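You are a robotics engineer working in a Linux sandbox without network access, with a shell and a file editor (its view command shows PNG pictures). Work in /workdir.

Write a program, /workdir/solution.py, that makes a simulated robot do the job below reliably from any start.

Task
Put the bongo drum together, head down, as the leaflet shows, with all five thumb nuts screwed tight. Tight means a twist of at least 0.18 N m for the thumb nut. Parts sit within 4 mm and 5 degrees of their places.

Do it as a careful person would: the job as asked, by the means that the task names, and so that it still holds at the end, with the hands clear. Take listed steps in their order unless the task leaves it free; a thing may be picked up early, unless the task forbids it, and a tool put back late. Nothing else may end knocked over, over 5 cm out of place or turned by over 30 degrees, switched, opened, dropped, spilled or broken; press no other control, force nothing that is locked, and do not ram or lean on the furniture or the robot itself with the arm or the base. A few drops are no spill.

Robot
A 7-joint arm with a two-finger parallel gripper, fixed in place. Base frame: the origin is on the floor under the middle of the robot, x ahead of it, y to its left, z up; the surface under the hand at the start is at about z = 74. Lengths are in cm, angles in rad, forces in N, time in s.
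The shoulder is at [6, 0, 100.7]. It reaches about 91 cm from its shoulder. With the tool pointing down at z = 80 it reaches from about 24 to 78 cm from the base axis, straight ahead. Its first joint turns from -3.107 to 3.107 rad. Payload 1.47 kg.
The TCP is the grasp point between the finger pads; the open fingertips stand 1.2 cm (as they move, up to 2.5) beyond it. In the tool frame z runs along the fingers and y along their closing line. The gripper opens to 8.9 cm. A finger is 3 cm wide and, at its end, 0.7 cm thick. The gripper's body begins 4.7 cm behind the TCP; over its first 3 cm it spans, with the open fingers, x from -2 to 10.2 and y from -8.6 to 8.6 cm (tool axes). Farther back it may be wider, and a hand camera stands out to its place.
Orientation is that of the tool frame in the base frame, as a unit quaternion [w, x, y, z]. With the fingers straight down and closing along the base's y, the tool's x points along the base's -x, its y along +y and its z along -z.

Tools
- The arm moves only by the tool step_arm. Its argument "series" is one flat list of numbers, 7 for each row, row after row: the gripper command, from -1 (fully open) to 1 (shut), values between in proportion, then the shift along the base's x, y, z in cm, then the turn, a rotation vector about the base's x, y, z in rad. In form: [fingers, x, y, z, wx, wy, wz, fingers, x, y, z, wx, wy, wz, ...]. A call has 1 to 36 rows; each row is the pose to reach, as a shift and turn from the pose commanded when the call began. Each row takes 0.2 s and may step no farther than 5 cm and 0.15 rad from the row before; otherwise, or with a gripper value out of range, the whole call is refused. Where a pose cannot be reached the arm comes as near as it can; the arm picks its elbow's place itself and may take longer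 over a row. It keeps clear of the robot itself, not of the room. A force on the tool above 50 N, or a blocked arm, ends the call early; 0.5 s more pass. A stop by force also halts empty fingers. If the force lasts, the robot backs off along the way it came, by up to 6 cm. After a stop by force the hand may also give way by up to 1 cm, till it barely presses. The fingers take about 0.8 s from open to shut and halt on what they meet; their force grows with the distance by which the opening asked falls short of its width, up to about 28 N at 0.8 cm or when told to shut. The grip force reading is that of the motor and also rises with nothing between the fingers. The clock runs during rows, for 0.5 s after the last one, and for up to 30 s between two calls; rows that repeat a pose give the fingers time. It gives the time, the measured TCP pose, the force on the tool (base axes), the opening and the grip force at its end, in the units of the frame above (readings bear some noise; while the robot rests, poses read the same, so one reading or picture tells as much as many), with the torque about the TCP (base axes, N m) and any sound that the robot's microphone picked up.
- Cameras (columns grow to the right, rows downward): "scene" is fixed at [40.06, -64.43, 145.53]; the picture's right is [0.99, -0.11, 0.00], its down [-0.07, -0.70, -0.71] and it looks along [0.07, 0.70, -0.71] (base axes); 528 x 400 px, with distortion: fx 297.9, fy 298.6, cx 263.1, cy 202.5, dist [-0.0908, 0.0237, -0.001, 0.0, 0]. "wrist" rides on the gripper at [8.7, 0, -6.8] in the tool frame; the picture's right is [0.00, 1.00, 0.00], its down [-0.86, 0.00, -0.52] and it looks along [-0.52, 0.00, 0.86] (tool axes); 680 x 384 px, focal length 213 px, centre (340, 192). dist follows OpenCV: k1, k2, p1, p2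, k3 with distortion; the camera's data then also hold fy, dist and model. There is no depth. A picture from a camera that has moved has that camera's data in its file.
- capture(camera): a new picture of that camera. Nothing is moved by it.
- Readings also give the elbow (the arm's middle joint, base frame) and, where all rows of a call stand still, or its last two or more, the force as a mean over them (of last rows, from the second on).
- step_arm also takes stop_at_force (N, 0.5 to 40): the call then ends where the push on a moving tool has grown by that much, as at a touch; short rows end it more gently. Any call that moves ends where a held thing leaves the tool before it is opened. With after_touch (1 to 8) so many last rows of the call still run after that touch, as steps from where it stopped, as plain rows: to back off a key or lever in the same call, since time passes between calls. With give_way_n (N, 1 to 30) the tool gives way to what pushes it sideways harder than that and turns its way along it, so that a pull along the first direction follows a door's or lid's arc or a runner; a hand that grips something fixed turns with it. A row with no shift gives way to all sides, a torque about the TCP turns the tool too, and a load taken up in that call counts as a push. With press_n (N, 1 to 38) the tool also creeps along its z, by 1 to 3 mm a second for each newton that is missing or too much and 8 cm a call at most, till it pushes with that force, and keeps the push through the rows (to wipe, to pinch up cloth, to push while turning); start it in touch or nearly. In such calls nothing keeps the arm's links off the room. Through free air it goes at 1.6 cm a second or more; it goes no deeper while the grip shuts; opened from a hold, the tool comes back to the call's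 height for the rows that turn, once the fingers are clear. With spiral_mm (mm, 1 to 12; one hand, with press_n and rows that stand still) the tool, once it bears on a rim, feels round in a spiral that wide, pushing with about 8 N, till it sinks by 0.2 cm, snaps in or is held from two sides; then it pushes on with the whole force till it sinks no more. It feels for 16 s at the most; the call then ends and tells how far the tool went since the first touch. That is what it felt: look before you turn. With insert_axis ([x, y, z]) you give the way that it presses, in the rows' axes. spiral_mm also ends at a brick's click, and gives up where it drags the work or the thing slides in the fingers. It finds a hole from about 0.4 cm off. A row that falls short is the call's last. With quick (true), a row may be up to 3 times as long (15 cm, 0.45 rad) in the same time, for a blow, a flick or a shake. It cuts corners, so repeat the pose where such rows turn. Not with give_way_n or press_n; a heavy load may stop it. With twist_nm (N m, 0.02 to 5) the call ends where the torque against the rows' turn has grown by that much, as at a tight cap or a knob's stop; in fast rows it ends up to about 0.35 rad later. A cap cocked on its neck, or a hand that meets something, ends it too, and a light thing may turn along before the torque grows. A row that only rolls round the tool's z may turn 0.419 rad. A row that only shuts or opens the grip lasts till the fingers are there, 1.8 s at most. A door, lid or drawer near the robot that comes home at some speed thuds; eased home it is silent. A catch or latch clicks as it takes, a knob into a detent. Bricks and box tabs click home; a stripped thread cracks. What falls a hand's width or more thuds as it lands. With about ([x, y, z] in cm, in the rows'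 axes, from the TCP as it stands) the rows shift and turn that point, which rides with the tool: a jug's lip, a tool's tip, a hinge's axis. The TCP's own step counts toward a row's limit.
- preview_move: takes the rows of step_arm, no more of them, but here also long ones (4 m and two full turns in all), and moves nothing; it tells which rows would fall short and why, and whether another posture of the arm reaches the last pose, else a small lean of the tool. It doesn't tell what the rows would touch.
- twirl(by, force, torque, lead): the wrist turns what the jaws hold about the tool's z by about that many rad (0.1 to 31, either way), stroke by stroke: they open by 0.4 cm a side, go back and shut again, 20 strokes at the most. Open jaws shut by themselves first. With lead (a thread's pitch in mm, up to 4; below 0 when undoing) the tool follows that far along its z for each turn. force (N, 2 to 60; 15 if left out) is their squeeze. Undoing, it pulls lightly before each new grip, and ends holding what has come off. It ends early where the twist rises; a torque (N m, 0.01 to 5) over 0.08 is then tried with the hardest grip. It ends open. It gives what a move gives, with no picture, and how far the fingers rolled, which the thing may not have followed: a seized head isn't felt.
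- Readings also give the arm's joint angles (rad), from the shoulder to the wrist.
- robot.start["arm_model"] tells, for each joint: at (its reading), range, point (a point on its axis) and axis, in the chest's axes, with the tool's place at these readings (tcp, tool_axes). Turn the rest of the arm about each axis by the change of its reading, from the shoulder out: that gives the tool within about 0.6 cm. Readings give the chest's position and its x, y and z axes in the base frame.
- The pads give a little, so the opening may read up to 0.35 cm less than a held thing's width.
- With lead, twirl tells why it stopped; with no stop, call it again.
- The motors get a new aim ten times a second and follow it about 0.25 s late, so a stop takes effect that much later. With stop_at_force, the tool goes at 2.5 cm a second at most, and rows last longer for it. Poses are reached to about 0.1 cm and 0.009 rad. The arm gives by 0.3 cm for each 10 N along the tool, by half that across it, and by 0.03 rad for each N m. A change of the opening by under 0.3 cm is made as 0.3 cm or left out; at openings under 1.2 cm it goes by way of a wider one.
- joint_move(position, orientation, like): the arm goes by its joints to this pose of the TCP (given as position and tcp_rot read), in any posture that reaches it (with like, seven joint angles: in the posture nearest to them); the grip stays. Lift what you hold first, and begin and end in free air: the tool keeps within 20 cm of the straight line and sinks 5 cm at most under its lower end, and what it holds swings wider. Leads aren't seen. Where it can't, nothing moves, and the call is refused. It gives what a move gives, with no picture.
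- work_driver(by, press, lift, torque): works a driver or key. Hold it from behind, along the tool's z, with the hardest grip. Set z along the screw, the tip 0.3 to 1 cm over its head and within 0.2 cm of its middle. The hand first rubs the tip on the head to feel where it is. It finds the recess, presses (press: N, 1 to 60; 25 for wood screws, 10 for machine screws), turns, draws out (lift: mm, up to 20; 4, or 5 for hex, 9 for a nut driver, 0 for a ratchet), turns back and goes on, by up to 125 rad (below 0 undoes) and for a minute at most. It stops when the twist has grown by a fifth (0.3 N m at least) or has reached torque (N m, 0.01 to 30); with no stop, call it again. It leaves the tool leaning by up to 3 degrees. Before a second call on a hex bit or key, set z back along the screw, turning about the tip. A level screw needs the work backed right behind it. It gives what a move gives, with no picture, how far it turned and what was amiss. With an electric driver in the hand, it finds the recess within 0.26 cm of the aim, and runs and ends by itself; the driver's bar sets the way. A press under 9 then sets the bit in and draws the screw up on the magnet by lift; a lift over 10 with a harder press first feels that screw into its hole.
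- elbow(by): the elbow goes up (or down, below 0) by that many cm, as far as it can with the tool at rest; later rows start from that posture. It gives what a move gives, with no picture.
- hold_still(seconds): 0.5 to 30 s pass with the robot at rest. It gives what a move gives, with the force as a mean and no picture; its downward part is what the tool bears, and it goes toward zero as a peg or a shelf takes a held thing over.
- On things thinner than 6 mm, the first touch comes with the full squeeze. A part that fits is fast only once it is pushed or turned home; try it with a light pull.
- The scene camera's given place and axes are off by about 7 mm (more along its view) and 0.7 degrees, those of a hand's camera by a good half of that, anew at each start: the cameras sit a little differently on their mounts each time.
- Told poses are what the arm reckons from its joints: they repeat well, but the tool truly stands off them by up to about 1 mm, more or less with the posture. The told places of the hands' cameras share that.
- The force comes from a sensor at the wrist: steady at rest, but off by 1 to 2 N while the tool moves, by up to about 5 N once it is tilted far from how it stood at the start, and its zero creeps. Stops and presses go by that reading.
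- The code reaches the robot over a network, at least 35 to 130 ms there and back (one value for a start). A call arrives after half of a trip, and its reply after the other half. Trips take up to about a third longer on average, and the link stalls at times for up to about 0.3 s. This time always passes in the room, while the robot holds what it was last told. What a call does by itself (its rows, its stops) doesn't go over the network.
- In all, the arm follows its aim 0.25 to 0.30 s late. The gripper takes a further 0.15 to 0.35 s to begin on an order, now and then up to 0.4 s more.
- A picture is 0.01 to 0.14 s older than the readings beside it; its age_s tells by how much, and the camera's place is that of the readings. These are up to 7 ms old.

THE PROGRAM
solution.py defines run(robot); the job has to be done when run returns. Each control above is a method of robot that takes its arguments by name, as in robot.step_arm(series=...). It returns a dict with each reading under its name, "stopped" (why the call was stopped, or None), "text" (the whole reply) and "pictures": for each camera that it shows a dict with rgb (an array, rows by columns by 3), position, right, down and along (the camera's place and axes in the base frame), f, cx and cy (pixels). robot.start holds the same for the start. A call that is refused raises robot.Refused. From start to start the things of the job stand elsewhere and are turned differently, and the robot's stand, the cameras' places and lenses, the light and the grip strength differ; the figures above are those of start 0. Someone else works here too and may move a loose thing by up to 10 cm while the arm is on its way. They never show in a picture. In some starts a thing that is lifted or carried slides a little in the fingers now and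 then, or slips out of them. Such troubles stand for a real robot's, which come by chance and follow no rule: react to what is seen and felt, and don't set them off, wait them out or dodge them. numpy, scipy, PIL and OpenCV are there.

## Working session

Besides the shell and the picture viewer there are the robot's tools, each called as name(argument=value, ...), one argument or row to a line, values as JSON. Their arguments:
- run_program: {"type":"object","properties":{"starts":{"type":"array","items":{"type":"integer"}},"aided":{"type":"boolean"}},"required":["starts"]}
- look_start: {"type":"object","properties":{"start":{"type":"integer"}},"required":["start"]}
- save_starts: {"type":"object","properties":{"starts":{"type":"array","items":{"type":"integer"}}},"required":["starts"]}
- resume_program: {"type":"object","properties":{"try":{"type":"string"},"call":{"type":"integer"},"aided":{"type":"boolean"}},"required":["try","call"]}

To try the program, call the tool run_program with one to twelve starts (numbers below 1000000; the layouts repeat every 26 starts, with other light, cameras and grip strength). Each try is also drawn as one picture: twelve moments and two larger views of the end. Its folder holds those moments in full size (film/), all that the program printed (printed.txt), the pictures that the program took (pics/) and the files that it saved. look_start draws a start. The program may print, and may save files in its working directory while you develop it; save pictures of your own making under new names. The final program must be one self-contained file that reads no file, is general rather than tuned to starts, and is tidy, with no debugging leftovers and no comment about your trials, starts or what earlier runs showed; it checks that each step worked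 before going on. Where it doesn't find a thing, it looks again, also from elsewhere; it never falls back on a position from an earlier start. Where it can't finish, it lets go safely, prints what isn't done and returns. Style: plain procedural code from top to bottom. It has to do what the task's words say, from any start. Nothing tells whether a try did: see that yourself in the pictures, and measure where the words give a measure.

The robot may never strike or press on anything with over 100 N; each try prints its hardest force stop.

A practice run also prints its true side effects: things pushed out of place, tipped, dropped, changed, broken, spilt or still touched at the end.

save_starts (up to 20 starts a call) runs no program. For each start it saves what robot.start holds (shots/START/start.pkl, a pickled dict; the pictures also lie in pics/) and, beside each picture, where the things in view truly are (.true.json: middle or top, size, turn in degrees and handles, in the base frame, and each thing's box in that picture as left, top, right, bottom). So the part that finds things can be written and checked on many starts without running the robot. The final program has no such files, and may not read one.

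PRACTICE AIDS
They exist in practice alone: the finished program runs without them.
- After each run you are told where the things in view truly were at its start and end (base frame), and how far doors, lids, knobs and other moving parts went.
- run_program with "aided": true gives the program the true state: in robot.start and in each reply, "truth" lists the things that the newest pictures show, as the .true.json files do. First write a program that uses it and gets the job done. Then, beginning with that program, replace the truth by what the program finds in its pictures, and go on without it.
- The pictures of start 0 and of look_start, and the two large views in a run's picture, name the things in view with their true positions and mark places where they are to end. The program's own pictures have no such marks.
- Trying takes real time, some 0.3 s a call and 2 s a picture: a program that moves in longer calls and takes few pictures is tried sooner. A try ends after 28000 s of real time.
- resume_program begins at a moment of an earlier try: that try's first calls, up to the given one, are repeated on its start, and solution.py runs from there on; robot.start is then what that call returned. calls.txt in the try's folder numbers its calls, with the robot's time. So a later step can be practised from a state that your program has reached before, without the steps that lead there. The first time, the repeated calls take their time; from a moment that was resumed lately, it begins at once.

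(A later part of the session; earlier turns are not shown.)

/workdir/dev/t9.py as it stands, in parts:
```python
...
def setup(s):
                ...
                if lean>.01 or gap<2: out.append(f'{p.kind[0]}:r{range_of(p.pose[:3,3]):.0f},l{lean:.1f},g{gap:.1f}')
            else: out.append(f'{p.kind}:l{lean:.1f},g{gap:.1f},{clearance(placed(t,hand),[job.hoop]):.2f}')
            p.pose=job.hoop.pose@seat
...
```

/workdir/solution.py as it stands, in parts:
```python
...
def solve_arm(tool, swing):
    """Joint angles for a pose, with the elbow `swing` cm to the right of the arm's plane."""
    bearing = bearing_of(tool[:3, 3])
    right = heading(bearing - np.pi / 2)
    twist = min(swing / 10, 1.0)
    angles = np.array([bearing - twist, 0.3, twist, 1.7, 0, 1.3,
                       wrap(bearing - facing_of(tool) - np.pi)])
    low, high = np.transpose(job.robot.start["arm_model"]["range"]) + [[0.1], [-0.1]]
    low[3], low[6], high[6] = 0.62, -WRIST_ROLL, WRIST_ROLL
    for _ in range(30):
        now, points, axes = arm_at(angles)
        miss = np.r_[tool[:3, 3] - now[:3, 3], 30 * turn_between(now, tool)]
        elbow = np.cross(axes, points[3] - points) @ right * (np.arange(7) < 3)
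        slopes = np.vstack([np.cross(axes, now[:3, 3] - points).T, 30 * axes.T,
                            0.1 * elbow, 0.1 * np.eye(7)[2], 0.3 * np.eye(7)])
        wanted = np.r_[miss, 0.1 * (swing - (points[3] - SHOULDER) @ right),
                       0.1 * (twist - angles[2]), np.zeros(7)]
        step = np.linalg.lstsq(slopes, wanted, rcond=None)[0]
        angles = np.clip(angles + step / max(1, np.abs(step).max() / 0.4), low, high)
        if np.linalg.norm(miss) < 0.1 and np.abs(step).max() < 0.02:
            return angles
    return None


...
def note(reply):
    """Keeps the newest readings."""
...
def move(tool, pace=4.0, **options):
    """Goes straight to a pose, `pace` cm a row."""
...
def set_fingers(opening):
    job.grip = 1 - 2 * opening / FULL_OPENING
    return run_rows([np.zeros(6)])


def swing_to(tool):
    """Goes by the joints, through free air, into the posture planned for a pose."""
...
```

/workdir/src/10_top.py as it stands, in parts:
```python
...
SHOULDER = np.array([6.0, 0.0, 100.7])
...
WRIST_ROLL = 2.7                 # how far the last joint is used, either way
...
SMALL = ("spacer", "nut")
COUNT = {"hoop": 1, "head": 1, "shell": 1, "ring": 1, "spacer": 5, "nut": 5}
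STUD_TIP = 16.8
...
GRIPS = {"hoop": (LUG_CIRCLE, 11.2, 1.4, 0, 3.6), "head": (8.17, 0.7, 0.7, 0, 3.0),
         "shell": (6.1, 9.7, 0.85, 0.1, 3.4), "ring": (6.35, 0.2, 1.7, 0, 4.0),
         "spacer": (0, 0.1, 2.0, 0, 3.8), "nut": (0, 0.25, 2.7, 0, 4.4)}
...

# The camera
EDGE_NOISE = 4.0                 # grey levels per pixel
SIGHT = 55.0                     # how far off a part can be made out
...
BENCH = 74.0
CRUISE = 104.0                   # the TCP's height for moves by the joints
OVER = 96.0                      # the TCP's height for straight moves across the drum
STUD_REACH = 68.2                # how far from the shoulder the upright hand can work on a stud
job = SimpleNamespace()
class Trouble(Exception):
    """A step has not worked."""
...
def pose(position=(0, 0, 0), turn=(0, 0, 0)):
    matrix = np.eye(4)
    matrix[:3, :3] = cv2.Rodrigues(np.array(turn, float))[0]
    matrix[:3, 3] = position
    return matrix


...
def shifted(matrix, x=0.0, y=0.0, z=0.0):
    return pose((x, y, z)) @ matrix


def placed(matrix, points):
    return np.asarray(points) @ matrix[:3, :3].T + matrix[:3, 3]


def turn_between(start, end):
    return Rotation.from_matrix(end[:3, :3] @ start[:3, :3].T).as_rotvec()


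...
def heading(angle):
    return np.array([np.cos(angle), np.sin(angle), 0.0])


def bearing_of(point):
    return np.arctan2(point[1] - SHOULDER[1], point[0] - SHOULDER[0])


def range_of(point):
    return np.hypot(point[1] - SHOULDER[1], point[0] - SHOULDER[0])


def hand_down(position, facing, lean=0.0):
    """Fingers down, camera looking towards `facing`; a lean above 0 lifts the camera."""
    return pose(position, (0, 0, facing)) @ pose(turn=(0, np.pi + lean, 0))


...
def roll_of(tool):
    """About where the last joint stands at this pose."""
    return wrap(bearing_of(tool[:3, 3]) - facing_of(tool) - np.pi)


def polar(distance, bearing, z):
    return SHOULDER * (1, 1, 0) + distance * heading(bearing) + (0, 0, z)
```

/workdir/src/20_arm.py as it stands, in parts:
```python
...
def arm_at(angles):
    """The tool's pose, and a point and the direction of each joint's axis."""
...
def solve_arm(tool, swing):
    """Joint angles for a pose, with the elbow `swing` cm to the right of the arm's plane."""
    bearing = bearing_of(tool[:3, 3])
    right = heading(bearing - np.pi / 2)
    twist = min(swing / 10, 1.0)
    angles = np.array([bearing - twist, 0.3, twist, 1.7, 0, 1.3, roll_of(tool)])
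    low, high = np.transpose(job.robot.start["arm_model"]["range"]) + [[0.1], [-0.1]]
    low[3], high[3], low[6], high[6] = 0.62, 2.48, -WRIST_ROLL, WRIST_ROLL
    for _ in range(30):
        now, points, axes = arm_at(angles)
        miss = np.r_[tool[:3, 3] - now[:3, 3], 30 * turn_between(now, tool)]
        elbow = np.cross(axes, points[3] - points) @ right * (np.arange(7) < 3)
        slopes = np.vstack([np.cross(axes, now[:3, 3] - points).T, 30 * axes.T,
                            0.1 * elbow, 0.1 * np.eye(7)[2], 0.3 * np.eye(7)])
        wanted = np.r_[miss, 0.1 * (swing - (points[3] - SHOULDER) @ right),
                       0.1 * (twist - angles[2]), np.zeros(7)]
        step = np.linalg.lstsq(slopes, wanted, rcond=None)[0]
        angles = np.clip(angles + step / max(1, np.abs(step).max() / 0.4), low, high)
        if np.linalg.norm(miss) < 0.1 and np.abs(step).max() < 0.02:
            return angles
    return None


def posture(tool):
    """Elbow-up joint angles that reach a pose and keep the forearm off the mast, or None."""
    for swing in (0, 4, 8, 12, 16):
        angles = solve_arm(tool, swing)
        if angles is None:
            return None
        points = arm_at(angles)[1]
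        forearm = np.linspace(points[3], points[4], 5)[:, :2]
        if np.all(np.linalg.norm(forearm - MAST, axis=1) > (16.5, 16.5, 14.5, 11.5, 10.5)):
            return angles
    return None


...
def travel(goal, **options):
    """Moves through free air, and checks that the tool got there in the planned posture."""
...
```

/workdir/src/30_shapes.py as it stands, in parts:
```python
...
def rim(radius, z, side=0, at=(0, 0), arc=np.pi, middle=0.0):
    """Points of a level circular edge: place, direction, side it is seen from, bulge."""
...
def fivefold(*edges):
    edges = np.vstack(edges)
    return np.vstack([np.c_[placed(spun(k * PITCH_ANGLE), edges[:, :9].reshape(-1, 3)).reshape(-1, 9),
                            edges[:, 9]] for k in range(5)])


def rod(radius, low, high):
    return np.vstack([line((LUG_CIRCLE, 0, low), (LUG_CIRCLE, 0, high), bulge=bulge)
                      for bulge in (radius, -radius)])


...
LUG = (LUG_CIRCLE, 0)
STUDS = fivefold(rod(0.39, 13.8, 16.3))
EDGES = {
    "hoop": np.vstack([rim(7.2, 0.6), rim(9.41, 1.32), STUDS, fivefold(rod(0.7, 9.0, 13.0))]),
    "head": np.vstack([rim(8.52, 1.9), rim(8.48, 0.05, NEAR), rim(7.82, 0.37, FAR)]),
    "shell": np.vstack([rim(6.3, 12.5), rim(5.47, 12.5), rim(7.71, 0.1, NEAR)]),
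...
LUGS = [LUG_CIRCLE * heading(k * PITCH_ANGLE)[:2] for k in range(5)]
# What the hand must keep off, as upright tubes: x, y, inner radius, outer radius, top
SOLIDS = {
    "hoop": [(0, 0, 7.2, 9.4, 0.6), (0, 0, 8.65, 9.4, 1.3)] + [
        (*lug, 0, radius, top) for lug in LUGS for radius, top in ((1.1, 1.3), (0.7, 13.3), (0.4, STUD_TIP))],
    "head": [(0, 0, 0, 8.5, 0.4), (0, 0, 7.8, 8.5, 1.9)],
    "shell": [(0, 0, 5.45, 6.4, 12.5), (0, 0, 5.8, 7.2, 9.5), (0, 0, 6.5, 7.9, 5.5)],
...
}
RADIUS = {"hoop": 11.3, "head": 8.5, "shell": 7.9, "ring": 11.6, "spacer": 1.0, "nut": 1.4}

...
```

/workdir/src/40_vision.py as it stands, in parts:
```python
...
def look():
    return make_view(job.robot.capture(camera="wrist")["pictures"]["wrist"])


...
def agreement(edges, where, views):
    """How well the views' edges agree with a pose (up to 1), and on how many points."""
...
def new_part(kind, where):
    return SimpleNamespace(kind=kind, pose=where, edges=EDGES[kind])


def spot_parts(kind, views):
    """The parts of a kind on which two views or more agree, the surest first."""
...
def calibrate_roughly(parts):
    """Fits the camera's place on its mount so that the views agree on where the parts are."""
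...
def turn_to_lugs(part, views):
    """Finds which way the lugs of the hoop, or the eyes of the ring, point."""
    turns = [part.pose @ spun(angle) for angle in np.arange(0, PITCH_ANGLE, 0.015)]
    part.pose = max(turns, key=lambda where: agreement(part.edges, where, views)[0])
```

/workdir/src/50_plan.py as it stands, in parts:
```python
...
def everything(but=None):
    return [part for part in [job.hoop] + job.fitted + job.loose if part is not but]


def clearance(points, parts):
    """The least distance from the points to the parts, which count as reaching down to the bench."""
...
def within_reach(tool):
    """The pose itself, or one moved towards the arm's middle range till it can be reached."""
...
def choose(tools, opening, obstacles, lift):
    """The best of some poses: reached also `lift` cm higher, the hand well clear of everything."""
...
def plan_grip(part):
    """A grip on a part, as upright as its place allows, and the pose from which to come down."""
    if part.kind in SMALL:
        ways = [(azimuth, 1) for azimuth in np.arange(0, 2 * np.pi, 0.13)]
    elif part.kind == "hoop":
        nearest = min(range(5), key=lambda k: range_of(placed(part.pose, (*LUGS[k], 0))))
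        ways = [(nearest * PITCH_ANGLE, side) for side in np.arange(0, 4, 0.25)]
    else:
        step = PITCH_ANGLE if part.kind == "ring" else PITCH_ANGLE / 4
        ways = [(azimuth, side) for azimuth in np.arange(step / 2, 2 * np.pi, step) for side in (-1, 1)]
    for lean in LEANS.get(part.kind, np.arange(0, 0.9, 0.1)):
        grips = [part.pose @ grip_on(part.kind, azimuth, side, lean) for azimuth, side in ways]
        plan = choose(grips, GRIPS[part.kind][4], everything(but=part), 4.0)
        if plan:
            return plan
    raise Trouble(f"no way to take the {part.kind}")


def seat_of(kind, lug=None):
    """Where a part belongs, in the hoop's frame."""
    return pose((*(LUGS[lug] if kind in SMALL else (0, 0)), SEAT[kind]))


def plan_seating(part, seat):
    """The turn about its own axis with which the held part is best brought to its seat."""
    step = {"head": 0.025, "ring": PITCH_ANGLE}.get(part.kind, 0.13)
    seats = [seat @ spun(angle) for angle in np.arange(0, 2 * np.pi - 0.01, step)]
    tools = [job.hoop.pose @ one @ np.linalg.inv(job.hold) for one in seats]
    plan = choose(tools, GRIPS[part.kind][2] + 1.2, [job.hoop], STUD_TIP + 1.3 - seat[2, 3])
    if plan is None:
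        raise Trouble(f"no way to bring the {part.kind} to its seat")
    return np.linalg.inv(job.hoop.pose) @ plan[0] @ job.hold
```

```bash
cd /workdir && python - <<'EOF'
s=open('src/20_arm.py').read()
s=s.replace("low[3], high[3], low[6], high[6] = 0.62, 2.48, -WRIST_ROLL, WRIST_ROLL","low[3], low[6], high[6] = 0.62, -WRIST_ROLL, WRIST_ROLL")
open('src/20_arm.py','w').write(s)
s=open('src/30_shapes.py').read()
s=s.replace('''    "head": [(0, 0, 0, 8.5''','''    "head": [(0, 0, 0, 8.5''').replace('''    "hoop": [(0, 0, 7.2, 9.4, 0.6), (0, 0, 8.65, 9.4, 1.3)] + [
        (*lug, 0, radius, top) for lug in LUGS for radius, top in ((1.1, 1.3), (0.7, 13.3), (0.4, STUD_TIP))],''','''    "lugs": POSTS,
    "hoop": POSTS + [(0, 0, 7.2, 9.4, 1.3)],''').replace('SOLIDS = {','POSTS = [(*lug, 0, radius, top) for lug in LUGS for radius, top in ((1.1, 1.3), (0.7, 13.3), (0.4, STUD_TIP))]\nSOLIDS = {').replace('RADIUS = {"hoop": 11.3,','RADIUS = {"lugs": 11.3, "hoop": 11.3,').replace('EDGES = {\n','EDGES = {\n    "lugs": STUDS,\n')
open('src/30_shapes.py','w').write(s)
s=open('src/50_plan.py').read()
s=s.replace("plan = choose(tools, GRIPS[part.kind][2] + 1.2, [job.hoop], STUD","lugs = new_part(\"lugs\", job.hoop.pose)\n    plan = choose(tools, GRIPS[part.kind][2] + 1.2, [lugs], STUD")
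open('src/50_plan.py','w').write(s)
s=open('dev/t9.py').read().replace("[job.hoop]):.2f","[new_part(\"lugs\",job.hoop.pose)]):.2f")
open('dev/t9.py','w').write(s)
EOF
(python dev/t9.py 0 1 2 3 4 5 6 7 8 9 10 11 12 > /tmp/a.txt &  python dev/t9.py 13 14 15 16 17 18 19 20 21 22 23 24 25 > /tmp/b.txt; wait); cat /tmp/a.txt /tmp/b.txt | sed 's/l-0.0,//g; s/no way to //g'
```

```text
0 head:l0.1,g10.0,0.63 shell:g10.0,3.42 ring:g3.9,3.92 s:r44,g2.0 3s
1 head:l0.1,g3.5,0.66 shell:l0.3,g10.0,2.86 ring:g10.0,3.92 4s
2 head:l0.1,g10.0,0.64 shell:g10.0,3.07 ring:g10.0,3.92 n:r48,g1.2 3s
3 head:l0.1,g5.5,0.64 shell:g10.0,3.46 ring:g8.5,3.92 n:r75,l0.2,g10.0 2s
4 head:l0.1,g10.0,0.66 shell:g10.0,3.47 ring:g3.9,3.92 s:r17,l0.4,g4.9 n:r29,g1.9 n:r21,l0.3,g4.6 8s
5 head:l0.1,g4.7,0.67 shell:g10.0,3.15 ring:g10.0,3.92 s:r79,l0.3,g10.0 n:r65,g1.6 3s
6 head:l0.1,g10.0,0.69 shell:g10.0,3.46 ring:g10.0,3.92 s:r24,l0.2,g10.0 s:r20,l0.2,g3.8 s:r48,g1.5 6s
7 head:l0.1,g3.8,0.64 shell:g10.0,3.33 ring:g4.9,3.92 n:r63,g0.9 n:r32,l0.1,g0.7 2s
8 drag 3.6 head:l0.1,g10.0,0.68 shell:g10.0,3.31 ring:g10.0,3.92 s:r57,g0.9 n:r78,l0.3,g10.0 n:r41,g1.7 3s
9 head:l0.1,g5.8,0.67 shell:g10.0,3.42 ring:l0.3,g10.0,2.87 n:r72,l0.1,g1.7 n:r44,g0.8 n:r65,l0.1,g0.8 n:r76,l0.2,g10.0 5s
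10 head:l0.1,g5.0,0.67 shell:g10.0,2.97 ring:g10.0,3.92 s:r56,g1.5 n:r75,l0.2,g10.0 n:r79,l0.4,g10.0 5s
11 head:l0.1,g4.3,0.67 shell:g3.8,3.15 ring:g3.1,3.92 s:r44,g0.4 s:r39,g1.3 s:r40,g1.1 n:r83,l0.5,g10.0 n:r70,g0.3 4s
12 head:l0.1,g10.0,0.64 shell:g10.0,3.47 ring:g10.0,3.92 n:r39,g1.9 2s
13 head:l0.1,g3.7,0.62 shell:g5.4,3.24 ring:g10.0,3.92 s:r75,l0.2,g3.1 s:r72,l0.1,g10.0 s:r42,g0.4 s:r85,l0.7,g10.0 n:r72,l0.1,g4.0 8s
14 head:l0.1,g10.0,0.69 shell:g10.0,3.07 ring:g3.1,3.92 s:r51,g1.5 s:r79,l0.3,g10.0 n:r66,g1.0 n:r72,l0.1,g10.0 4s
15 head:l0.1,g3.1,0.69 shell:g10.0,3.23 ring:g4.5,3.92 s:r19,l0.5,g1.4 s:r21,l0.2,g1.1 FAIL bring the spacer to its seat r45 FAIL bring the spacer to its seat r50 FAIL bring the nut to its seat r53 FAIL bring the nut to its seat r25 FAIL bring the nut to its seat r39 FAIL bring the nut to its seat r29 FAIL bring the nut to its seat r57 13s
16 head:l0.1,g7.2,0.68 shell:l0.2,g10.0,2.93 ring:l0.2,g10.0,3.34 n:r73,l0.1,g10.0 4s
17 head:l0.1,g5.0,0.69 shell:g10.0,3.15 ring:g10.0,3.92 FAIL bring the spacer to its seat r52 FAIL bring the spacer to its seat r24 FAIL bring the spacer to its seat r48 FAIL bring the nut to its seat r67 FAIL take the nut r25 FAIL bring the nut to its seat r56 FAIL bring the nut to its seat r41 FAIL bring the nut to its seat r52 12s
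18 head:l0.1,g5.0,0.64 shell:g10.0,3.46 ring:g10.0,3.92 s:r83,l0.5,g10.0 n:r34,g2.0 n:r73,l0.1,g10.0 5s
19 drag 2.9 head:l0.1,g3.0,0.65 shell:g10.0,3.47 ring:l0.3,g10.0,2.87 s:r45,l0.8,g1.0 n:r51,g1.4 n:r48,l0.5,g0.5 3s
20 head:l0.1,g5.7,0.64 shell:g10.0,3.15 ring:g3.5,3.92 s:r75,l0.2,g10.0 n:r66,g1.9 n:r73,l0.1,g10.0 n:r57,g1.1 2s
21 head:l0.1,g7.7,0.68 shell:g10.0,3.47 ring:g4.6,3.92 s:r46,g1.6 s:r21,l0.2,g3.9 s:r23,l0.1,g3.5 3s
22 head:l0.1,g3.4,0.67 shell:g10.0,3.15 ring:g10.0,3.92 s:r73,l0.1,g8.3 s:r73,l0.1,g5.6 s:r50,g1.6 n:r38,g1.2 n:r40,g1.5 3s
23 head:l0.1,g3.8,0.69 shell:g10.0,3.47 ring:g10.0,3.92 s:r59,g1.4 2s
24 head:l0.1,g10.0,0.64 shell:g6.1,3.47 ring:g10.0,3.92 s:r38,g0.9 2s
25 head:l0.1,g3.5,0.69 shell:g10.0,3.15 ring:g10.0,3.92 FAIL take the spacer r22 FAIL bring the spacer to its seat r54 FAIL bring the spacer to its seat r70 FAIL bring the nut to its seat r45 FAIL bring the nut to its seat r41 FAIL bring the nut to its seat r51 FAIL bring the nut to its seat r26 FAIL bring the nut to its seat r58 9s
```

```bash
cd /workdir && cat > dev/t10.py <<'EOF'
from t9 import *
setup(15); print(np.array(job.robot.start['arm_model']['range']).T, job.robot.start['arm_model']['point'])
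for b in (-0.8,0,0.8,1.6):
  for z in (76.5,80.5,88,96,104):
    rs=np.arange(10,80,1.); a=[r for r in rs if solve_arm(hand_down(polar(r,b,z),b+2),0) is not None]; p=[r for r in rs if r<40 and posture(hand_down(polar(r,b,z),b+2)) is not None]
    q=solve_arm(hand_down(polar(a[0],b,z),b+2),0)
    print(b,z,a[0],a[-1],'mast',p[0] if p else None,q, arm_at(q)[1][3])
EOF
python dev/t10.py
```

```text
[[-3.054 -2.025 -3.054 -0.052 -3.054 -1.658 -3.054]
 [ 3.054  2.059  3.054  3.159  3.054  3.107  3.054]] [[6.0, 0.0, 0.0], [6.0, 0.0, 0.0], [5.0, -20.48, 20.93], [9.16, -18.3, 23.27], [35.34, 4.62, 28.04], [35.34, 4.62, 28.04], [40.43, 10.3, 18.35]]
-0.8 76.5 24.0 72.0 mast 24.0 [-0.8   -0.287 -0.     3.057 -0.     0.371  1.141] [  3.736   2.331 130.293]
-0.8 80.5 24.0 71.0 mast 27.0 [-0.8   -0.502 -0.     3.037 -0.     0.606  1.141] [ -0.611   6.807 128.918]
-0.8 88 19.0 71.0 mast 32.0 [-0.8   -1.063 -0.     3.053 -0.     1.152  1.142] [-10.058  16.534 119.543]
-0.8 96 10.0 68.0 mast 35.0 [-0.8   -1.58  -0.     2.932 -0.     1.79   1.142] [-14.451  21.058 105.664]
-0.8 104 10.0 65.0 mast 37.0 [-0.8   -1.395 -0.     2.66  -0.     1.876  1.142] [-13.466  20.043 110.98 ]
0 76.5 24.0 72.0 mast 24.0 [-0.    -0.287 -0.     3.057 -0.     0.371  1.141] [  2.751  -0.    130.293]
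0 80.5 24.0 71.0 mast 24.0 [-0.    -0.502 -0.     3.037 -0.     0.606  1.141] [ -3.489   0.    128.918]
0 88 19.0 71.0 mast 19.0 [-0.    -1.063 -0.     3.053 -0.     1.152  1.142] [-17.049   0.    119.543]
0 96 10.0 68.0 mast 17.0 [-0.    -1.58  -0.     2.932 -0.     1.79   1.142] [-23.354   0.    105.664]
0 104 10.0 65.0 mast 17.0 [-0.    -1.395 -0.     2.66  -0.     1.876  1.142] [-21.94   0.   110.98]
0.8 76.5 24.0 72.0 mast 24.0 [ 0.8   -0.287 -0.     3.057 -0.     0.371  1.141] [  3.736  -2.331 130.293]
0.8 80.5 24.0 71.0 mast 24.0 [ 0.8   -0.502 -0.     3.037 -0.     0.606  1.141] [ -0.611  -6.807 128.918]
0.8 88 19.0 71.0 mast 19.0 [ 0.8   -1.063 -0.     3.053 -0.     1.152  1.142] [-10.058 -16.534 119.543]
0.8 96 10.0 68.0 mast 10.0 [ 0.8   -1.58  -0.     2.932 -0.     1.79   1.142] [-14.451 -21.057 105.664]
0.8 104 10.0 65.0 mast 10.0 [ 0.8   -1.395 -0.     2.66  -0.     1.876  1.142] [-13.466 -20.043 110.98 ]
1.6 76.5 24.0 72.0 mast 24.0 [ 1.6   -0.287 -0.     3.057 -0.     0.371  1.141] [  6.095  -3.248 130.293]
1.6 80.5 24.0 71.0 mast 24.0 [ 1.6   -0.502 -0.     3.037 -0.     0.606  1.141] [  6.277  -9.485 128.918]
1.6 88 19.0 71.0 mast 19.0 [ 1.6   -1.063 -0.     3.053 -0.     1.152  1.142] [  6.673 -23.039 119.543]
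1.6 96 10.0 68.0 mast 10.0 [ 1.6   -1.58  -0.     2.932 -0.     1.79   1.142] [  6.857 -29.342 105.664]
1.6 104 10.0 65.0 mast 10.0 [ 1.6   -1.395 -0.     2.66  -0.     1.876  1.142] [  6.816 -27.928 110.98 ]
```

```bash
cd /workdir && python - <<'EOF'
s=open('src/20_arm.py').read()
s=s.replace("twist = min(swing / 10, 1.0)","twist = np.clip(swing / 10, -1, 1)")
s=s.replace("""    for swing in (0, 4, 8, 12, 16):
        angles = solve_arm(tool, swing)
        if angles is None:
            return None
""","""    for swing in (0, 4, -4, 8, -8, 12, -12, 16, -16, 20, -20):
        angles = solve_arm(tool, swing)
        if angles is None and swing == 0:
            return None
        if angles is None:
            continue
""")
open('src/20_arm.py','w').write(s)
EOF
python dev/t10.py | head -11;  python dev/t9.py 4 6 15 17 21 25 | sed 's/l-0.0,//g; s/no way to //g'
```

```text
[[-3.054 -2.025 -3.054 -0.052 -3.054 -1.658 -3.054]
 [ 3.054  2.059  3.054  3.159  3.054  3.107  3.054]] [[6.0, 0.0, 0.0], [6.0, 0.0, 0.0], [5.0, -20.48, 20.93], [9.16, -18.3, 23.27], [35.34, 4.62, 28.04], [35.34, 4.62, 28.04], [40.43, 10.3, 18.35]]
-0.8 76.5 24.0 72.0 mast 24.0 [-0.8   -0.287 -0.     3.057 -0.     0.371  1.141] [  3.736   2.331 130.293]
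-0.8 80.5 24.0 71.0 mast 24.0 [-0.8   -0.502 -0.     3.037 -0.     0.606  1.141] [ -0.611   6.807 128.918]
-0.8 88 19.0 71.0 mast 19.0 [-0.8   -1.063 -0.     3.053 -0.     1.152  1.142] [-10.058  16.534 119.543]
-0.8 96 10.0 68.0 mast 10.0 [-0.8   -1.58  -0.     2.932 -0.     1.79   1.142] [-14.451  21.058 105.664]
-0.8 104 10.0 65.0 mast 10.0 [-0.8   -1.395 -0.     2.66  -0.     1.876  1.142] [-13.466  20.043 110.98 ]
0 76.5 24.0 72.0 mast 24.0 [-0.    -0.287 -0.     3.057 -0.     0.371  1.141] [  2.751  -0.    130.293]
0 80.5 24.0 71.0 mast 24.0 [-0.    -0.502 -0.     3.037 -0.     0.606  1.141] [ -3.489   0.    128.918]
0 88 19.0 71.0 mast 19.0 [-0.    -1.063 -0.     3.053 -0.     1.152  1.142] [-17.049   0.    119.543]
0 96 10.0 68.0 mast 10.0 [-0.    -1.58  -0.     2.932 -0.     1.79   1.142] [-23.354   0.    105.664]
4 head:l0.1,g10.0,0.66 shell:g10.0,3.47 ring:g3.9,3.92 s:r17,l0.4,g4.9 n:r29,g1.9 n:r21,l0.2,g10.0 6s
6 head:l0.1,g10.0,0.69 shell:g10.0,3.46 ring:g10.0,3.92 s:r24,l0.1,g10.0 s:r20,l0.2,g3.8 s:r48,g1.5 5s
15 head:l0.1,g3.1,0.69 shell:g10.0,3.23 ring:g4.5,3.92 s:r19,l0.3,g2.3 s:r21,l0.2,g1.1 n:r25,g1.0 5s
17 head:l0.1,g5.0,0.69 shell:g10.0,3.15 ring:g10.0,3.92 n:r25,g0.5 3s
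21 head:l0.1,g7.7,0.68 shell:g10.0,3.47 ring:g4.6,3.92 s:r46,g1.6 s:r21,l0.2,g3.9 s:r23,l0.1,g3.5 3s
25 head:l0.1,g3.5,0.69 shell:g10.0,3.15 ring:g10.0,3.92 s:r22,l0.3,g0.7 s:r54,g1.5 n:r45,g0.8 3s
```

```bash
cd /workdir && cat > src/60_find.py <<'EOF'


# ---------------------------------------------------------------- finding things

def rise():
    """Takes the hand straight up, till it's over everything."""
    if job.tool[2, 3] < OVER - 0.5:
        move(shifted(job.tool, z=min(4.0, OVER - job.tool[2, 3])))
        above = shifted(job.tool, z=OVER - job.tool[2, 3])
        travel(above if within_reach(above) is None else within_reach(above))


def sweep(distance, bearings, side):
    """Views from an arc round the robot, looking along it to the left (side 1) or right (-1)."""
    if job.tool[2, 3] < CRUISE:
        rise()
        move(within_reach(shifted(job.tool, z=CRUISE - job.tool[2, 3])))
    views = []
    for bearing in np.radians(bearings):
        try:
            swing_to(hand_down(polar(distance, bearing, CRUISE + 2), bearing + side * np.pi / 2))
            views.append(look())
        except (Trouble, job.robot.Refused):
            continue
    return views


def views_round(spot, count):
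    """Views from over a spot, with the camera on different sides of it."""
    rise()
    rolls = np.linspace(-np.pi, np.pi, 2 * count + 1)[1::2] * (1 if roll_of(job.tool) < 0 else -1)
    views = []
    for roll in rolls:
        tool = within_reach(hand_down((*spot[:2], OVER), bearing_of(spot) - roll - np.pi))
        if tool is not None:
            travel(tool)
            views.append(look())
    return views


def near_views(part, views):
    return [view for view in views if np.linalg.norm(view.told[:3, 3] - part.pose[:3, 3]) < 50]


def survey():
    """Finds the parts, and with them the camera's true place on the hand."""
    views = sweep(46, range(-100, 101, 25), 1) + sweep(54, range(115, -61, -25), -1)
    hoops = spot_parts("hoop", views)
    if not hoops:
        views += sweep(36, range(-90, 111, 20), 1) + sweep(62, range(100, -101, -20), -1)
        hoops = spot_parts("hoop", views)
    if not hoops:
        raise Trouble("the hoop isn't to be seen")
    views += views_round(hoops[0].pose[:3, 3], 4)
    parts = [part for kind, count in COUNT.items() for part in spot_parts(kind, views)[:count]]
    calibrate_roughly(parts)
    for part in parts:
        if part.kind in ("hoop", "ring"):
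            turn_to_lugs(part, near_views(part, views))
    fit(parts, views, LYING, calibrate=True, reaches=(2, 1.5, 1.5, 1.5))
    job.calibrated = True
    job.hoop, *job.loose = parts
    fit([job.hoop], views[-4:], LYING)
    outlines = [placed(part.pose, rim(RADIUS[part.kind], 0)[:, :3])[:, :2] for part in parts]
    job.area = ConvexHull(np.vstack(outlines + [SHOULDER[:2]])).equations
    job.spots = [part.pose[:3, 3].copy() for part in job.loose]


def note_loose(kind, views):
    """Renews the list of a kind's loose parts from fresh views. Tells whether one is known now."""
    found = spot_parts(kind, views)[:COUNT[kind] - sum(part.kind == kind for part in job.fitted)]
    for part in found:
        if kind == "ring":
            turn_to_lugs(part, near_views(part, views))
        fit([part], near_views(part, views), LYING)
    unseen = [part for part in job.loose if part.kind == kind and kind in SMALL and all(
        np.linalg.norm(part.pose[:2, 3] - other.pose[:2, 3]) > 2 for other in found)]
    job.loose = [part for part in job.loose if part.kind != kind] + found + unseen
    return bool(found + unseen)


def next_loose(kind):
    """The loose part of a kind that has most room round it; looked for if none is known."""
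    for distance in (46, 58, 34):
        parts = [part for part in job.loose if part.kind == kind]
        if parts:
            return max(parts, key=lambda part: clearance(
                placed(part.pose, [(0, 0, 0.5)]), everything(but=part)))
        note_loose(kind, sweep(distance, range(-80, 121, 20), 1) + sweep(distance, range(110, -71, -20), -1))
    raise Trouble(f"no loose {kind} is to be seen")


def confirm(part):
    """Measures a loose part in a new picture. If it has gone, looks round for it."""
    view, before = look(), part.pose
    fit([part], [view], LYING)
    score, count = agreement(part.edges, part.pose, [view])
    if score < SURE[part.kind] or np.linalg.norm((part.pose - before)[:3, 3]) > 1.0:
        job.loose.remove(part)
        note_loose(part.kind, views_round(before[:3, 3], 4))
        raise Trouble(f"the {part.kind} has been moved")


def move_drum(hoop_pose):
    job.hoop.pose = hoop_pose
    for part in job.fitted:
        part.pose = hoop_pose @ part.seat


def drum_edges():
    """The edges by which the drum, as far as it's built, is measured; in the hoop's frame."""
    kinds = [part.kind for part in job.fitted]
    if "shell" in kinds:
        return np.vstack([STUDS, STUDS, POSTS_OUTLINE])
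    return np.vstack([STUDS, POSTS_OUTLINE, rim(9.41, 1.32)] + [rim(7.2, 0.6)] * ("head" not in kinds))


def measure_drum():
    """Measures the hoop's place from all round, and gives the views."""
    views = views_round(job.hoop.pose[:3, 3], 3)
    job.hoop.edges = drum_edges()
    fit([job.hoop], views, LYING, reaches=(6, 4, 3, 2, 1.5, 1.5))
    move_drum(job.hoop.pose)
    return views
EOF
cat > src/70_work.py <<'EOF'


# ---------------------------------------------------------------- handling

def feel_down(goal, force=4.0):
    """Goes gently to a pose below, or till something is touched. Gives the height left over."""
    move(goal, pace=0.5, stop_at_force=force)
    return job.tool[2, 3] - goal[2, 3]


def close_on(part):
    """Comes down on a part and shuts the fingers on it."""
    grip, above = plan_grip(part)
    grip = np.linalg.inv(part.pose) @ grip
    thickness, opening = GRIPS[part.kind][2], GRIPS[part.kind][4]
    rise()
    set_fingers(opening)
    travel(above)
    if part.kind not in SMALL:
        confirm(part)
    travel(shifted(part.pose @ grip, z=4.0))
    confirm(part)
    move(shifted(part.pose @ grip, z=3.0))
    if feel_down(part.pose @ grip) > 0.3:
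        raise Trouble(f"the fingers met something over the {part.kind}")
    set_fingers(0)
    if not thickness - 0.5 < job.width < thickness + 0.5:
        set_fingers(opening)
        raise Trouble(f"the fingers missed the {part.kind}")
    job.held, job.hold, job.held_width = part, np.linalg.inv(job.tool) @ part.pose, job.width
    if part.kind in SMALL:
        job.hold[1, 3] = 0


def check_hold():
    """Measures how the held part sits in the fingers, and gives the view."""
    part, view = job.held, look()
    part.pose = job.tool @ job.hold
    play = (0.3, 0.01, 0.03, 0.003, 0.03, 0.003) if part.kind in SMALL else (0.3, 0.1, 0.3, 0.05, 0.05, 0.05)
    fit([part], [view], play, pivot=job.tool @ pose((0, 0, 2)), reaches=(8, 6, 4, 3, 2, 1.5, 1.5))
    job.hold = np.linalg.inv(job.tool) @ part.pose
    return view


def tool_for(where):
    """The tool pose that brings the held part to a pose."""
    return where @ np.linalg.inv(job.hold)


def take(part):
    close_on(part)
    job.taken_from = part.pose
    move(shifted(job.tool, z=4.0), pace=1.5)
    check_hold()
    job.loose.remove(part)


def let_go():
    set_fingers(GRIPS[job.held.kind][2] + 1.2)
    job.held = None


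def carry_over(where):
    """Carries the held part, over the studs' height, to above a pose."""
    height = BENCH + STUD_TIP + 1.3
    up = shifted(job.tool, z=max(height - (job.tool @ job.hold)[2, 3], 0))
    travel(up if within_reach(up) is None else within_reach(up), pace=3.0)
    travel(tool_for(shifted(where, z=height - where[2, 3])), pace=3.0, about=job.hold[:3, 3])


def set_down(where):
    part = job.held
    carry_over(where)
    travel(tool_for(shifted(where, z=2.0)), pace=3.0)
    feel_down(tool_for(shifted(where, z=-0.2)), 3.0)
    part.pose = job.tool @ job.hold
    part.pose = pose((*part.pose[:2, 3], BENCH), (0, 0, np.arctan2(where[1, 0], where[0, 0])))
    job.loose.append(part)
    let_go()
    rise()


def free_spot(part):
    """A clear place on the bench, in easy reach, to which the held small part can be brought."""
    spots = sorted(job.spots, key=lambda spot: abs(range_of(spot) - 48) + 0.2 * np.linalg.norm(spot - part.pose[:3, 3]))
    for spot in spots:
        if clearance(np.array([spot]), everything()) > 3.5:
            tools = [tool_for(pose(spot, (0, 0, angle))) for angle in np.arange(0, 2 * np.pi, 0.26)]
            plan = choose(tools, GRIPS[part.kind][4], everything(), 4.0)
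            if plan:
                return plan[0] @ job.hold
    raise Trouble(f"there's no clear place for the {part.kind}")


def fetch(kind):
    """Takes a loose part. A small one that only the leaning hand reaches is first put nearer."""
    part = next_loose(kind)
    take(part)
    if kind in SMALL and job.hold[2, 2] > -np.cos(0.07):
        set_down(free_spot(part))
        take(part)
    return part


def pull_hoop_near():
    """Slides the hoop by its nearest lug, as far as the upright hand needs to reach every stud."""
    lugs = placed(job.hoop.pose, [(*lug, 0) for lug in LUGS])
    if max(range_of(lug) for lug in lugs) < STUD_REACH:
        return
    outline = placed(job.hoop.pose, np.vstack([rim(9.4, 0), fivefold(rim(0.9, 0, at=LUG))])[:, :3])
    inward = bearing_of(job.hoop.pose[:3, 3]) + np.pi
    pulls = [distance * heading(inward + angle)
             for distance in np.arange(0.5, 12, 0.25) for angle in np.arange(-0.6, 0.61, 0.15)]
    pulls = [pull for pull in pulls if max(range_of(lug + pull) for lug in lugs) < STUD_REACH - 0.2]
    pull = min(pulls, key=lambda pull: np.linalg.norm(pull) - min(clearance(outline + pull, job.loose), 1))
    close_on(job.hoop)
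    move(shifted(job.tool, *pull), pace=0.4, stop_at_force=20)
    move_drum(job.tool @ job.hold)
    let_go()
    measure_drum()


# ---------------------------------------------------------------- the steps

def fit_big_part(kind):
    part = fetch(kind)
    seat = plan_seating(part, seat_of(kind))
    carry_over(job.hoop.pose @ seat)
    check_hold()
    goal = job.hoop.pose @ seat
    move(tool_for(shifted(goal, z=BENCH + STUD_TIP + 1.0 - goal[2, 3])))
    if kind != "ring":
        move(tool_for(shifted(goal, z=3.0)), pace=1.5)
        check_hold()
        move(tool_for(shifted(goal, z=2.6)))
    else:
        check_hold()
        move(tool_for(shifted(goal, z=BENCH + STUD_TIP - 0.4 - goal[2, 3])))
    left = feel_down(tool_for(shifted(goal, z=-0.3))) - 0.3
    look()
    let_go()
    part.seat, part.pose = seat, goal
    job.fitted.append(part)
    move(shifted(job.tool, z=OVER - job.tool[2, 3]), pace=2.0)
    views = measure_drum()
    fit([part], views, (0.3, 0.3, 0.3, 0.05, 0.05, 0.05))


def over_stud(kind, lug):
    part = fetch(kind)
    seat = plan_seating(part, seat_of(kind, lug))
    carry_over(job.hoop.pose @ seat)
    view = check_hold()
    fit([job.hoop], [view], (0.1, 0.1, 0, 0, 0, 0.005), reaches=(3, 2, 1.5, 1.5))
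    move_drum(job.hoop.pose)
    part.seat, part.pose = seat, job.hoop.pose @ seat
    move(tool_for(shifted(part.pose, z=STUD_TIP + 0.4 - seat[2, 3])))
    return part


def fit_spacer(lug):
    part = over_stud("spacer", lug)
    left = feel_down(tool_for(shifted(part.pose, z=-0.1)), 3.0)
    let_go()
    job.fitted.append(part)
    rise()


def fit_nut(lug):
    part = over_stud("nut", lug)
    left = feel_down(tool_for(shifted(part.pose, z=0.8)), 3.0)
    look()
    for _ in range(4):
        note(job.robot.twirl(by=31, force=15, torque=0.25, lead=1.25))
        look()
    let_go()
    job.fitted.append(part)
    rise()


def begin(robot):
    job.__dict__.clear()
    job.robot, job.grip, job.held, job.fitted = robot, -1.0, None, []
    job.mount, job.calibrated = np.eye(4), False
    note(robot.start)


def run(robot):
    begin(robot)
    survey()
    pull_hoop_near()
    for kind in ("head", "shell", "ring"):
        fit_big_part(kind)
    for lug in range(2):
        fit_spacer(lug)
    fit_nut(0)
EOF
python - <<'EOF'
s=open('src/30_shapes.py').read()
s=s.replace('''EDGES = {
''','''POSTS_OUTLINE = fivefold(rod(0.7, 9.0, 13.0))
EDGES = {
''').replace("STUDS, fivefold(rod(0.7, 9.0, 13.0))])","STUDS, POSTS_OUTLINE])")
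open('src/30_shapes.py','w').write(s)
s=open('src/10_top.py').read()
s=s.replace('''
# The camera''','''SURE = {"hoop": 0.4, "head": 0.55, "shell": 0.5, "ring": 0.35, "spacer": 0.55, "nut": 0.5}
LYING = (2, 2, 0, 0, 0, 0.2)     # the play, for fit(), of a part that lies on the bench

# The camera''',1)
open('src/10_top.py','w').write(s)
EOF
cat > dev/hook.py <<'EOF'


# ================= DEV HOOK (not part of the final program)
import pickle,traceback,time,sys
np.set_printoptions(suppress=True,linewidth=220,precision=2)
_f=open('out.txt','w'); _LOG=[]; _n=[0]; _truth=[]
def _p(*a): print(*a,file=_f,flush=True)
def _v(M): return np.r_[M[:3,3],np.degrees(turn_between(np.eye(4),M))]
def _where():
    return '>'.join(f.name for f in traceback.extract_stack() if f.filename==traceback.extract_stack()[-1].filename and not f.name.startswith('_') and f.name not in('run','<module>','call','run_rows','attempt','<lambda>'))[-48:]
class _R:
    def __init__(s,r): s.r=r; s.start=r.start; s.Refused=r.Refused
    def __getattr__(s,name):
        def call(**k):
            _n[0]+=1
            try: r=getattr(s.r,name)(**k)
            except s.r.Refused as e: _p(_n[0],name,'REFUSED',e); raise
            if name=='capture':
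                _LOG.append(dict(n=_n[0],where=_where(),pic=r['pictures'][k['camera']],state={a:b for a,b in job.reply.items() if a not in('pictures','truth')},truth=r.get('truth'),mount=job.mount,
                     parts=[(p.kind,p.pose) for p in (everything() if hasattr(job,'loose') else [])],held=(job.held.kind,job.hold) if job.held else None,fits=[]))
                _p(_n[0],'PIC',len(_LOG)-1,_where())
            elif name!='preview_move':
                known={'stopped','t','position','tcp_rot','wrist_force','ft_torque','gripper_width','grip_force','joint angles','elbow','chest position','chest axes','pictures','text','truth'}
                _p(_n[0],name[:5],_where(),{a:b for a,b in k.items() if a not in('series','position','orientation','like')} or '','t',r['t'],r['position'],'F',r['wrist_force'],'T',r['ft_torque'],'w',r['gripper_width'],r['stopped'] or '',{a:b for a,b in r.items() if a not in known} or '')
            return r
        return call
_fit=fit
def fit(parts,views,*a,**k):
    old=[p.pose for p in parts]; out=_fit(parts,views,*a,**k)
    for p,o in list(zip(parts,old))[:4 if k.get('calibrate') else 1]:
        _p('      fit',getattr(p,'kind',''),len(views),'at',p.pose[:3,3],'tilt',np.degrees(p.pose[:2,2]),'d',(p.pose-o)[:3,3],np.degrees(turn_between(o,p.pose)),'agree',np.round(agreement(p.edges,p.pose,views),2),
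           *(('hold',(np.linalg.inv(job.tool)@p.pose)[:3,3]) if p is job.held else ()))
        if _LOG: _LOG[-1]['fits'].append((getattr(p,'kind',''),p.pose,p.edges))
    if k.get('calibrate'): _p('      mount',_v(job.mount),[p.kind[0:2] for p in parts])
    return out
_Tinit=Trouble.__init__
def _ti(s,*a): _Tinit(s,*a); _p('TROUBLE',*a,_where()); print('TROUBLE',_n[0],*a)
Trouble.__init__=_ti
def _save(tag):
    S={k:v for k,v in job.__dict__.items() if k not in('robot','reply')}
    for p in everything(): p.__dict__.pop('seen',None)
    pickle.dump(S,open(f'state{_n[0]}.pkl','wb')); _p('=====',tag,'after call',_n[0])
for _name in('fit_big_part','fit_spacer','fit_nut','pull_hoop_near'):
    def _w(f,name):
        def _g(*a): _save((name,)+a); return f(*a)
        return _g
    globals()[_name]=_w(globals()[_name],_name)
_run=run
def run(robot):
    try: (globals().get('_main') or _run)(_R(robot))
    except Exception: print(traceback.format_exc()[-700:])
    finally:
        for e in _LOG: e['pic']=dict(e['pic'],rgb=cv2.imencode('.png',e['pic']['rgb'])[1])
        pickle.dump(_LOG,open('log.pkl','wb'))
def _resume(robot,path,call):
    begin(robot); S=pickle.loads(path); S.pop('tool'); job.__dict__.update(S); _n[0]=call
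EOF
cat > mk.sh <<'EOF'
#!/bin/bash
# mk.sh -> dev build; mk.sh final -> final build; mk.sh extra.py -> dev build with a _main
cd /workdir
if [ "$1" = final ]; then cat src/*.py > solution.py; else cat src/*.py dev/hook.py $1 > solution.py; fi
python -m py_compile solution.py && rm -rf __pycache__
EOF
chmod +x mk.sh; ./mk.sh
```

```text
(no output)
```

run_program(
  starts=[5],
  aided=true,
)

```text
start 5: the program ran to its end; ended at 460 s after 192 calls; force stops 0; side effects: none; picture: runs/011_start5/film.png
truly, at the start (base frame, cm): drum hoop middle [23.4, 50.7, 82.4], turned 16.0 degrees; drum head middle [-5.5, 35.8, 74.9], turned 12.0 degrees; drum shell middle [-9.0, 58.9, 80.2], turned -23.0 degrees; bottom ring middle [50.7, 52.9, 74.9], turned 5.0 degrees; lug spacer middle [29.5, 29.3, 74.4], turned -158.0 degrees; lug spacer middle [44.2, 35.0, 74.4], turned -155.0 degrees; lug spacer middle [35.7, 32.1, 74.4], turned 58.0 degrees; lug spacer middle [70.4, 45.5, 74.4], turned -105.0 degrees; lug spacer middle [65.5, 33.9, 74.4], turned 12.0 degrees; thumb nut middle [8.0, 33.2, 74.7], turned -152.0 degrees; thumb nut middle [60.8, 34.4, 74.7], turned -108.0 degrees; thumb nut middle [23.3, 27.7, 74.7], turned 83.0 degrees; thumb nut middle [61.3, 27.9, 74.7], turned 175.0 degrees; thumb nut middle [54.7, 34.3, 74.7], turned -126.0 degrees; leaflet middle [30.7, 79.2, 87.3], turned 0.0 degrees
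truly, at the end (base frame, cm): drum hoop middle [23.5, 50.8, 82.4], turned 16.0 degrees; drum head middle [23.7, 50.0, 75.5], turned -18.0 degrees; drum shell middle [23.7, 49.9, 81.1], turned -86.0 degrees; bottom ring middle [23.4, 51.0, 87.1], turned 16.0 degrees; lug spacer middle [32.3, 55.9, 88.5], turned -133.0 degrees; lug spacer middle [44.2, 35.0, 74.4], turned -155.0 degrees; lug spacer middle [20.9, 60.0, 88.5], turned 82.0 degrees; lug spacer middle [70.4, 45.5, 74.4], turned -105.0 degrees; lug spacer middle [65.5, 33.9, 74.4], turned 12.0 degrees; thumb nut middle [32.4, 55.9, 89.7], turned -10.0 degrees; thumb nut middle [60.8, 34.4, 74.7], turned -108.0 degrees; thumb nut middle [23.3, 27.7, 74.7], turned 83.0 degrees; thumb nut middle [61.3, 27.9, 74.7], turned 175.0 degrees; thumb nut middle [54.7, 34.3, 74.7], turned -126.0 degrees; leaflet middle [30.7, 79.2, 87.3], turned 0.0 degrees
```

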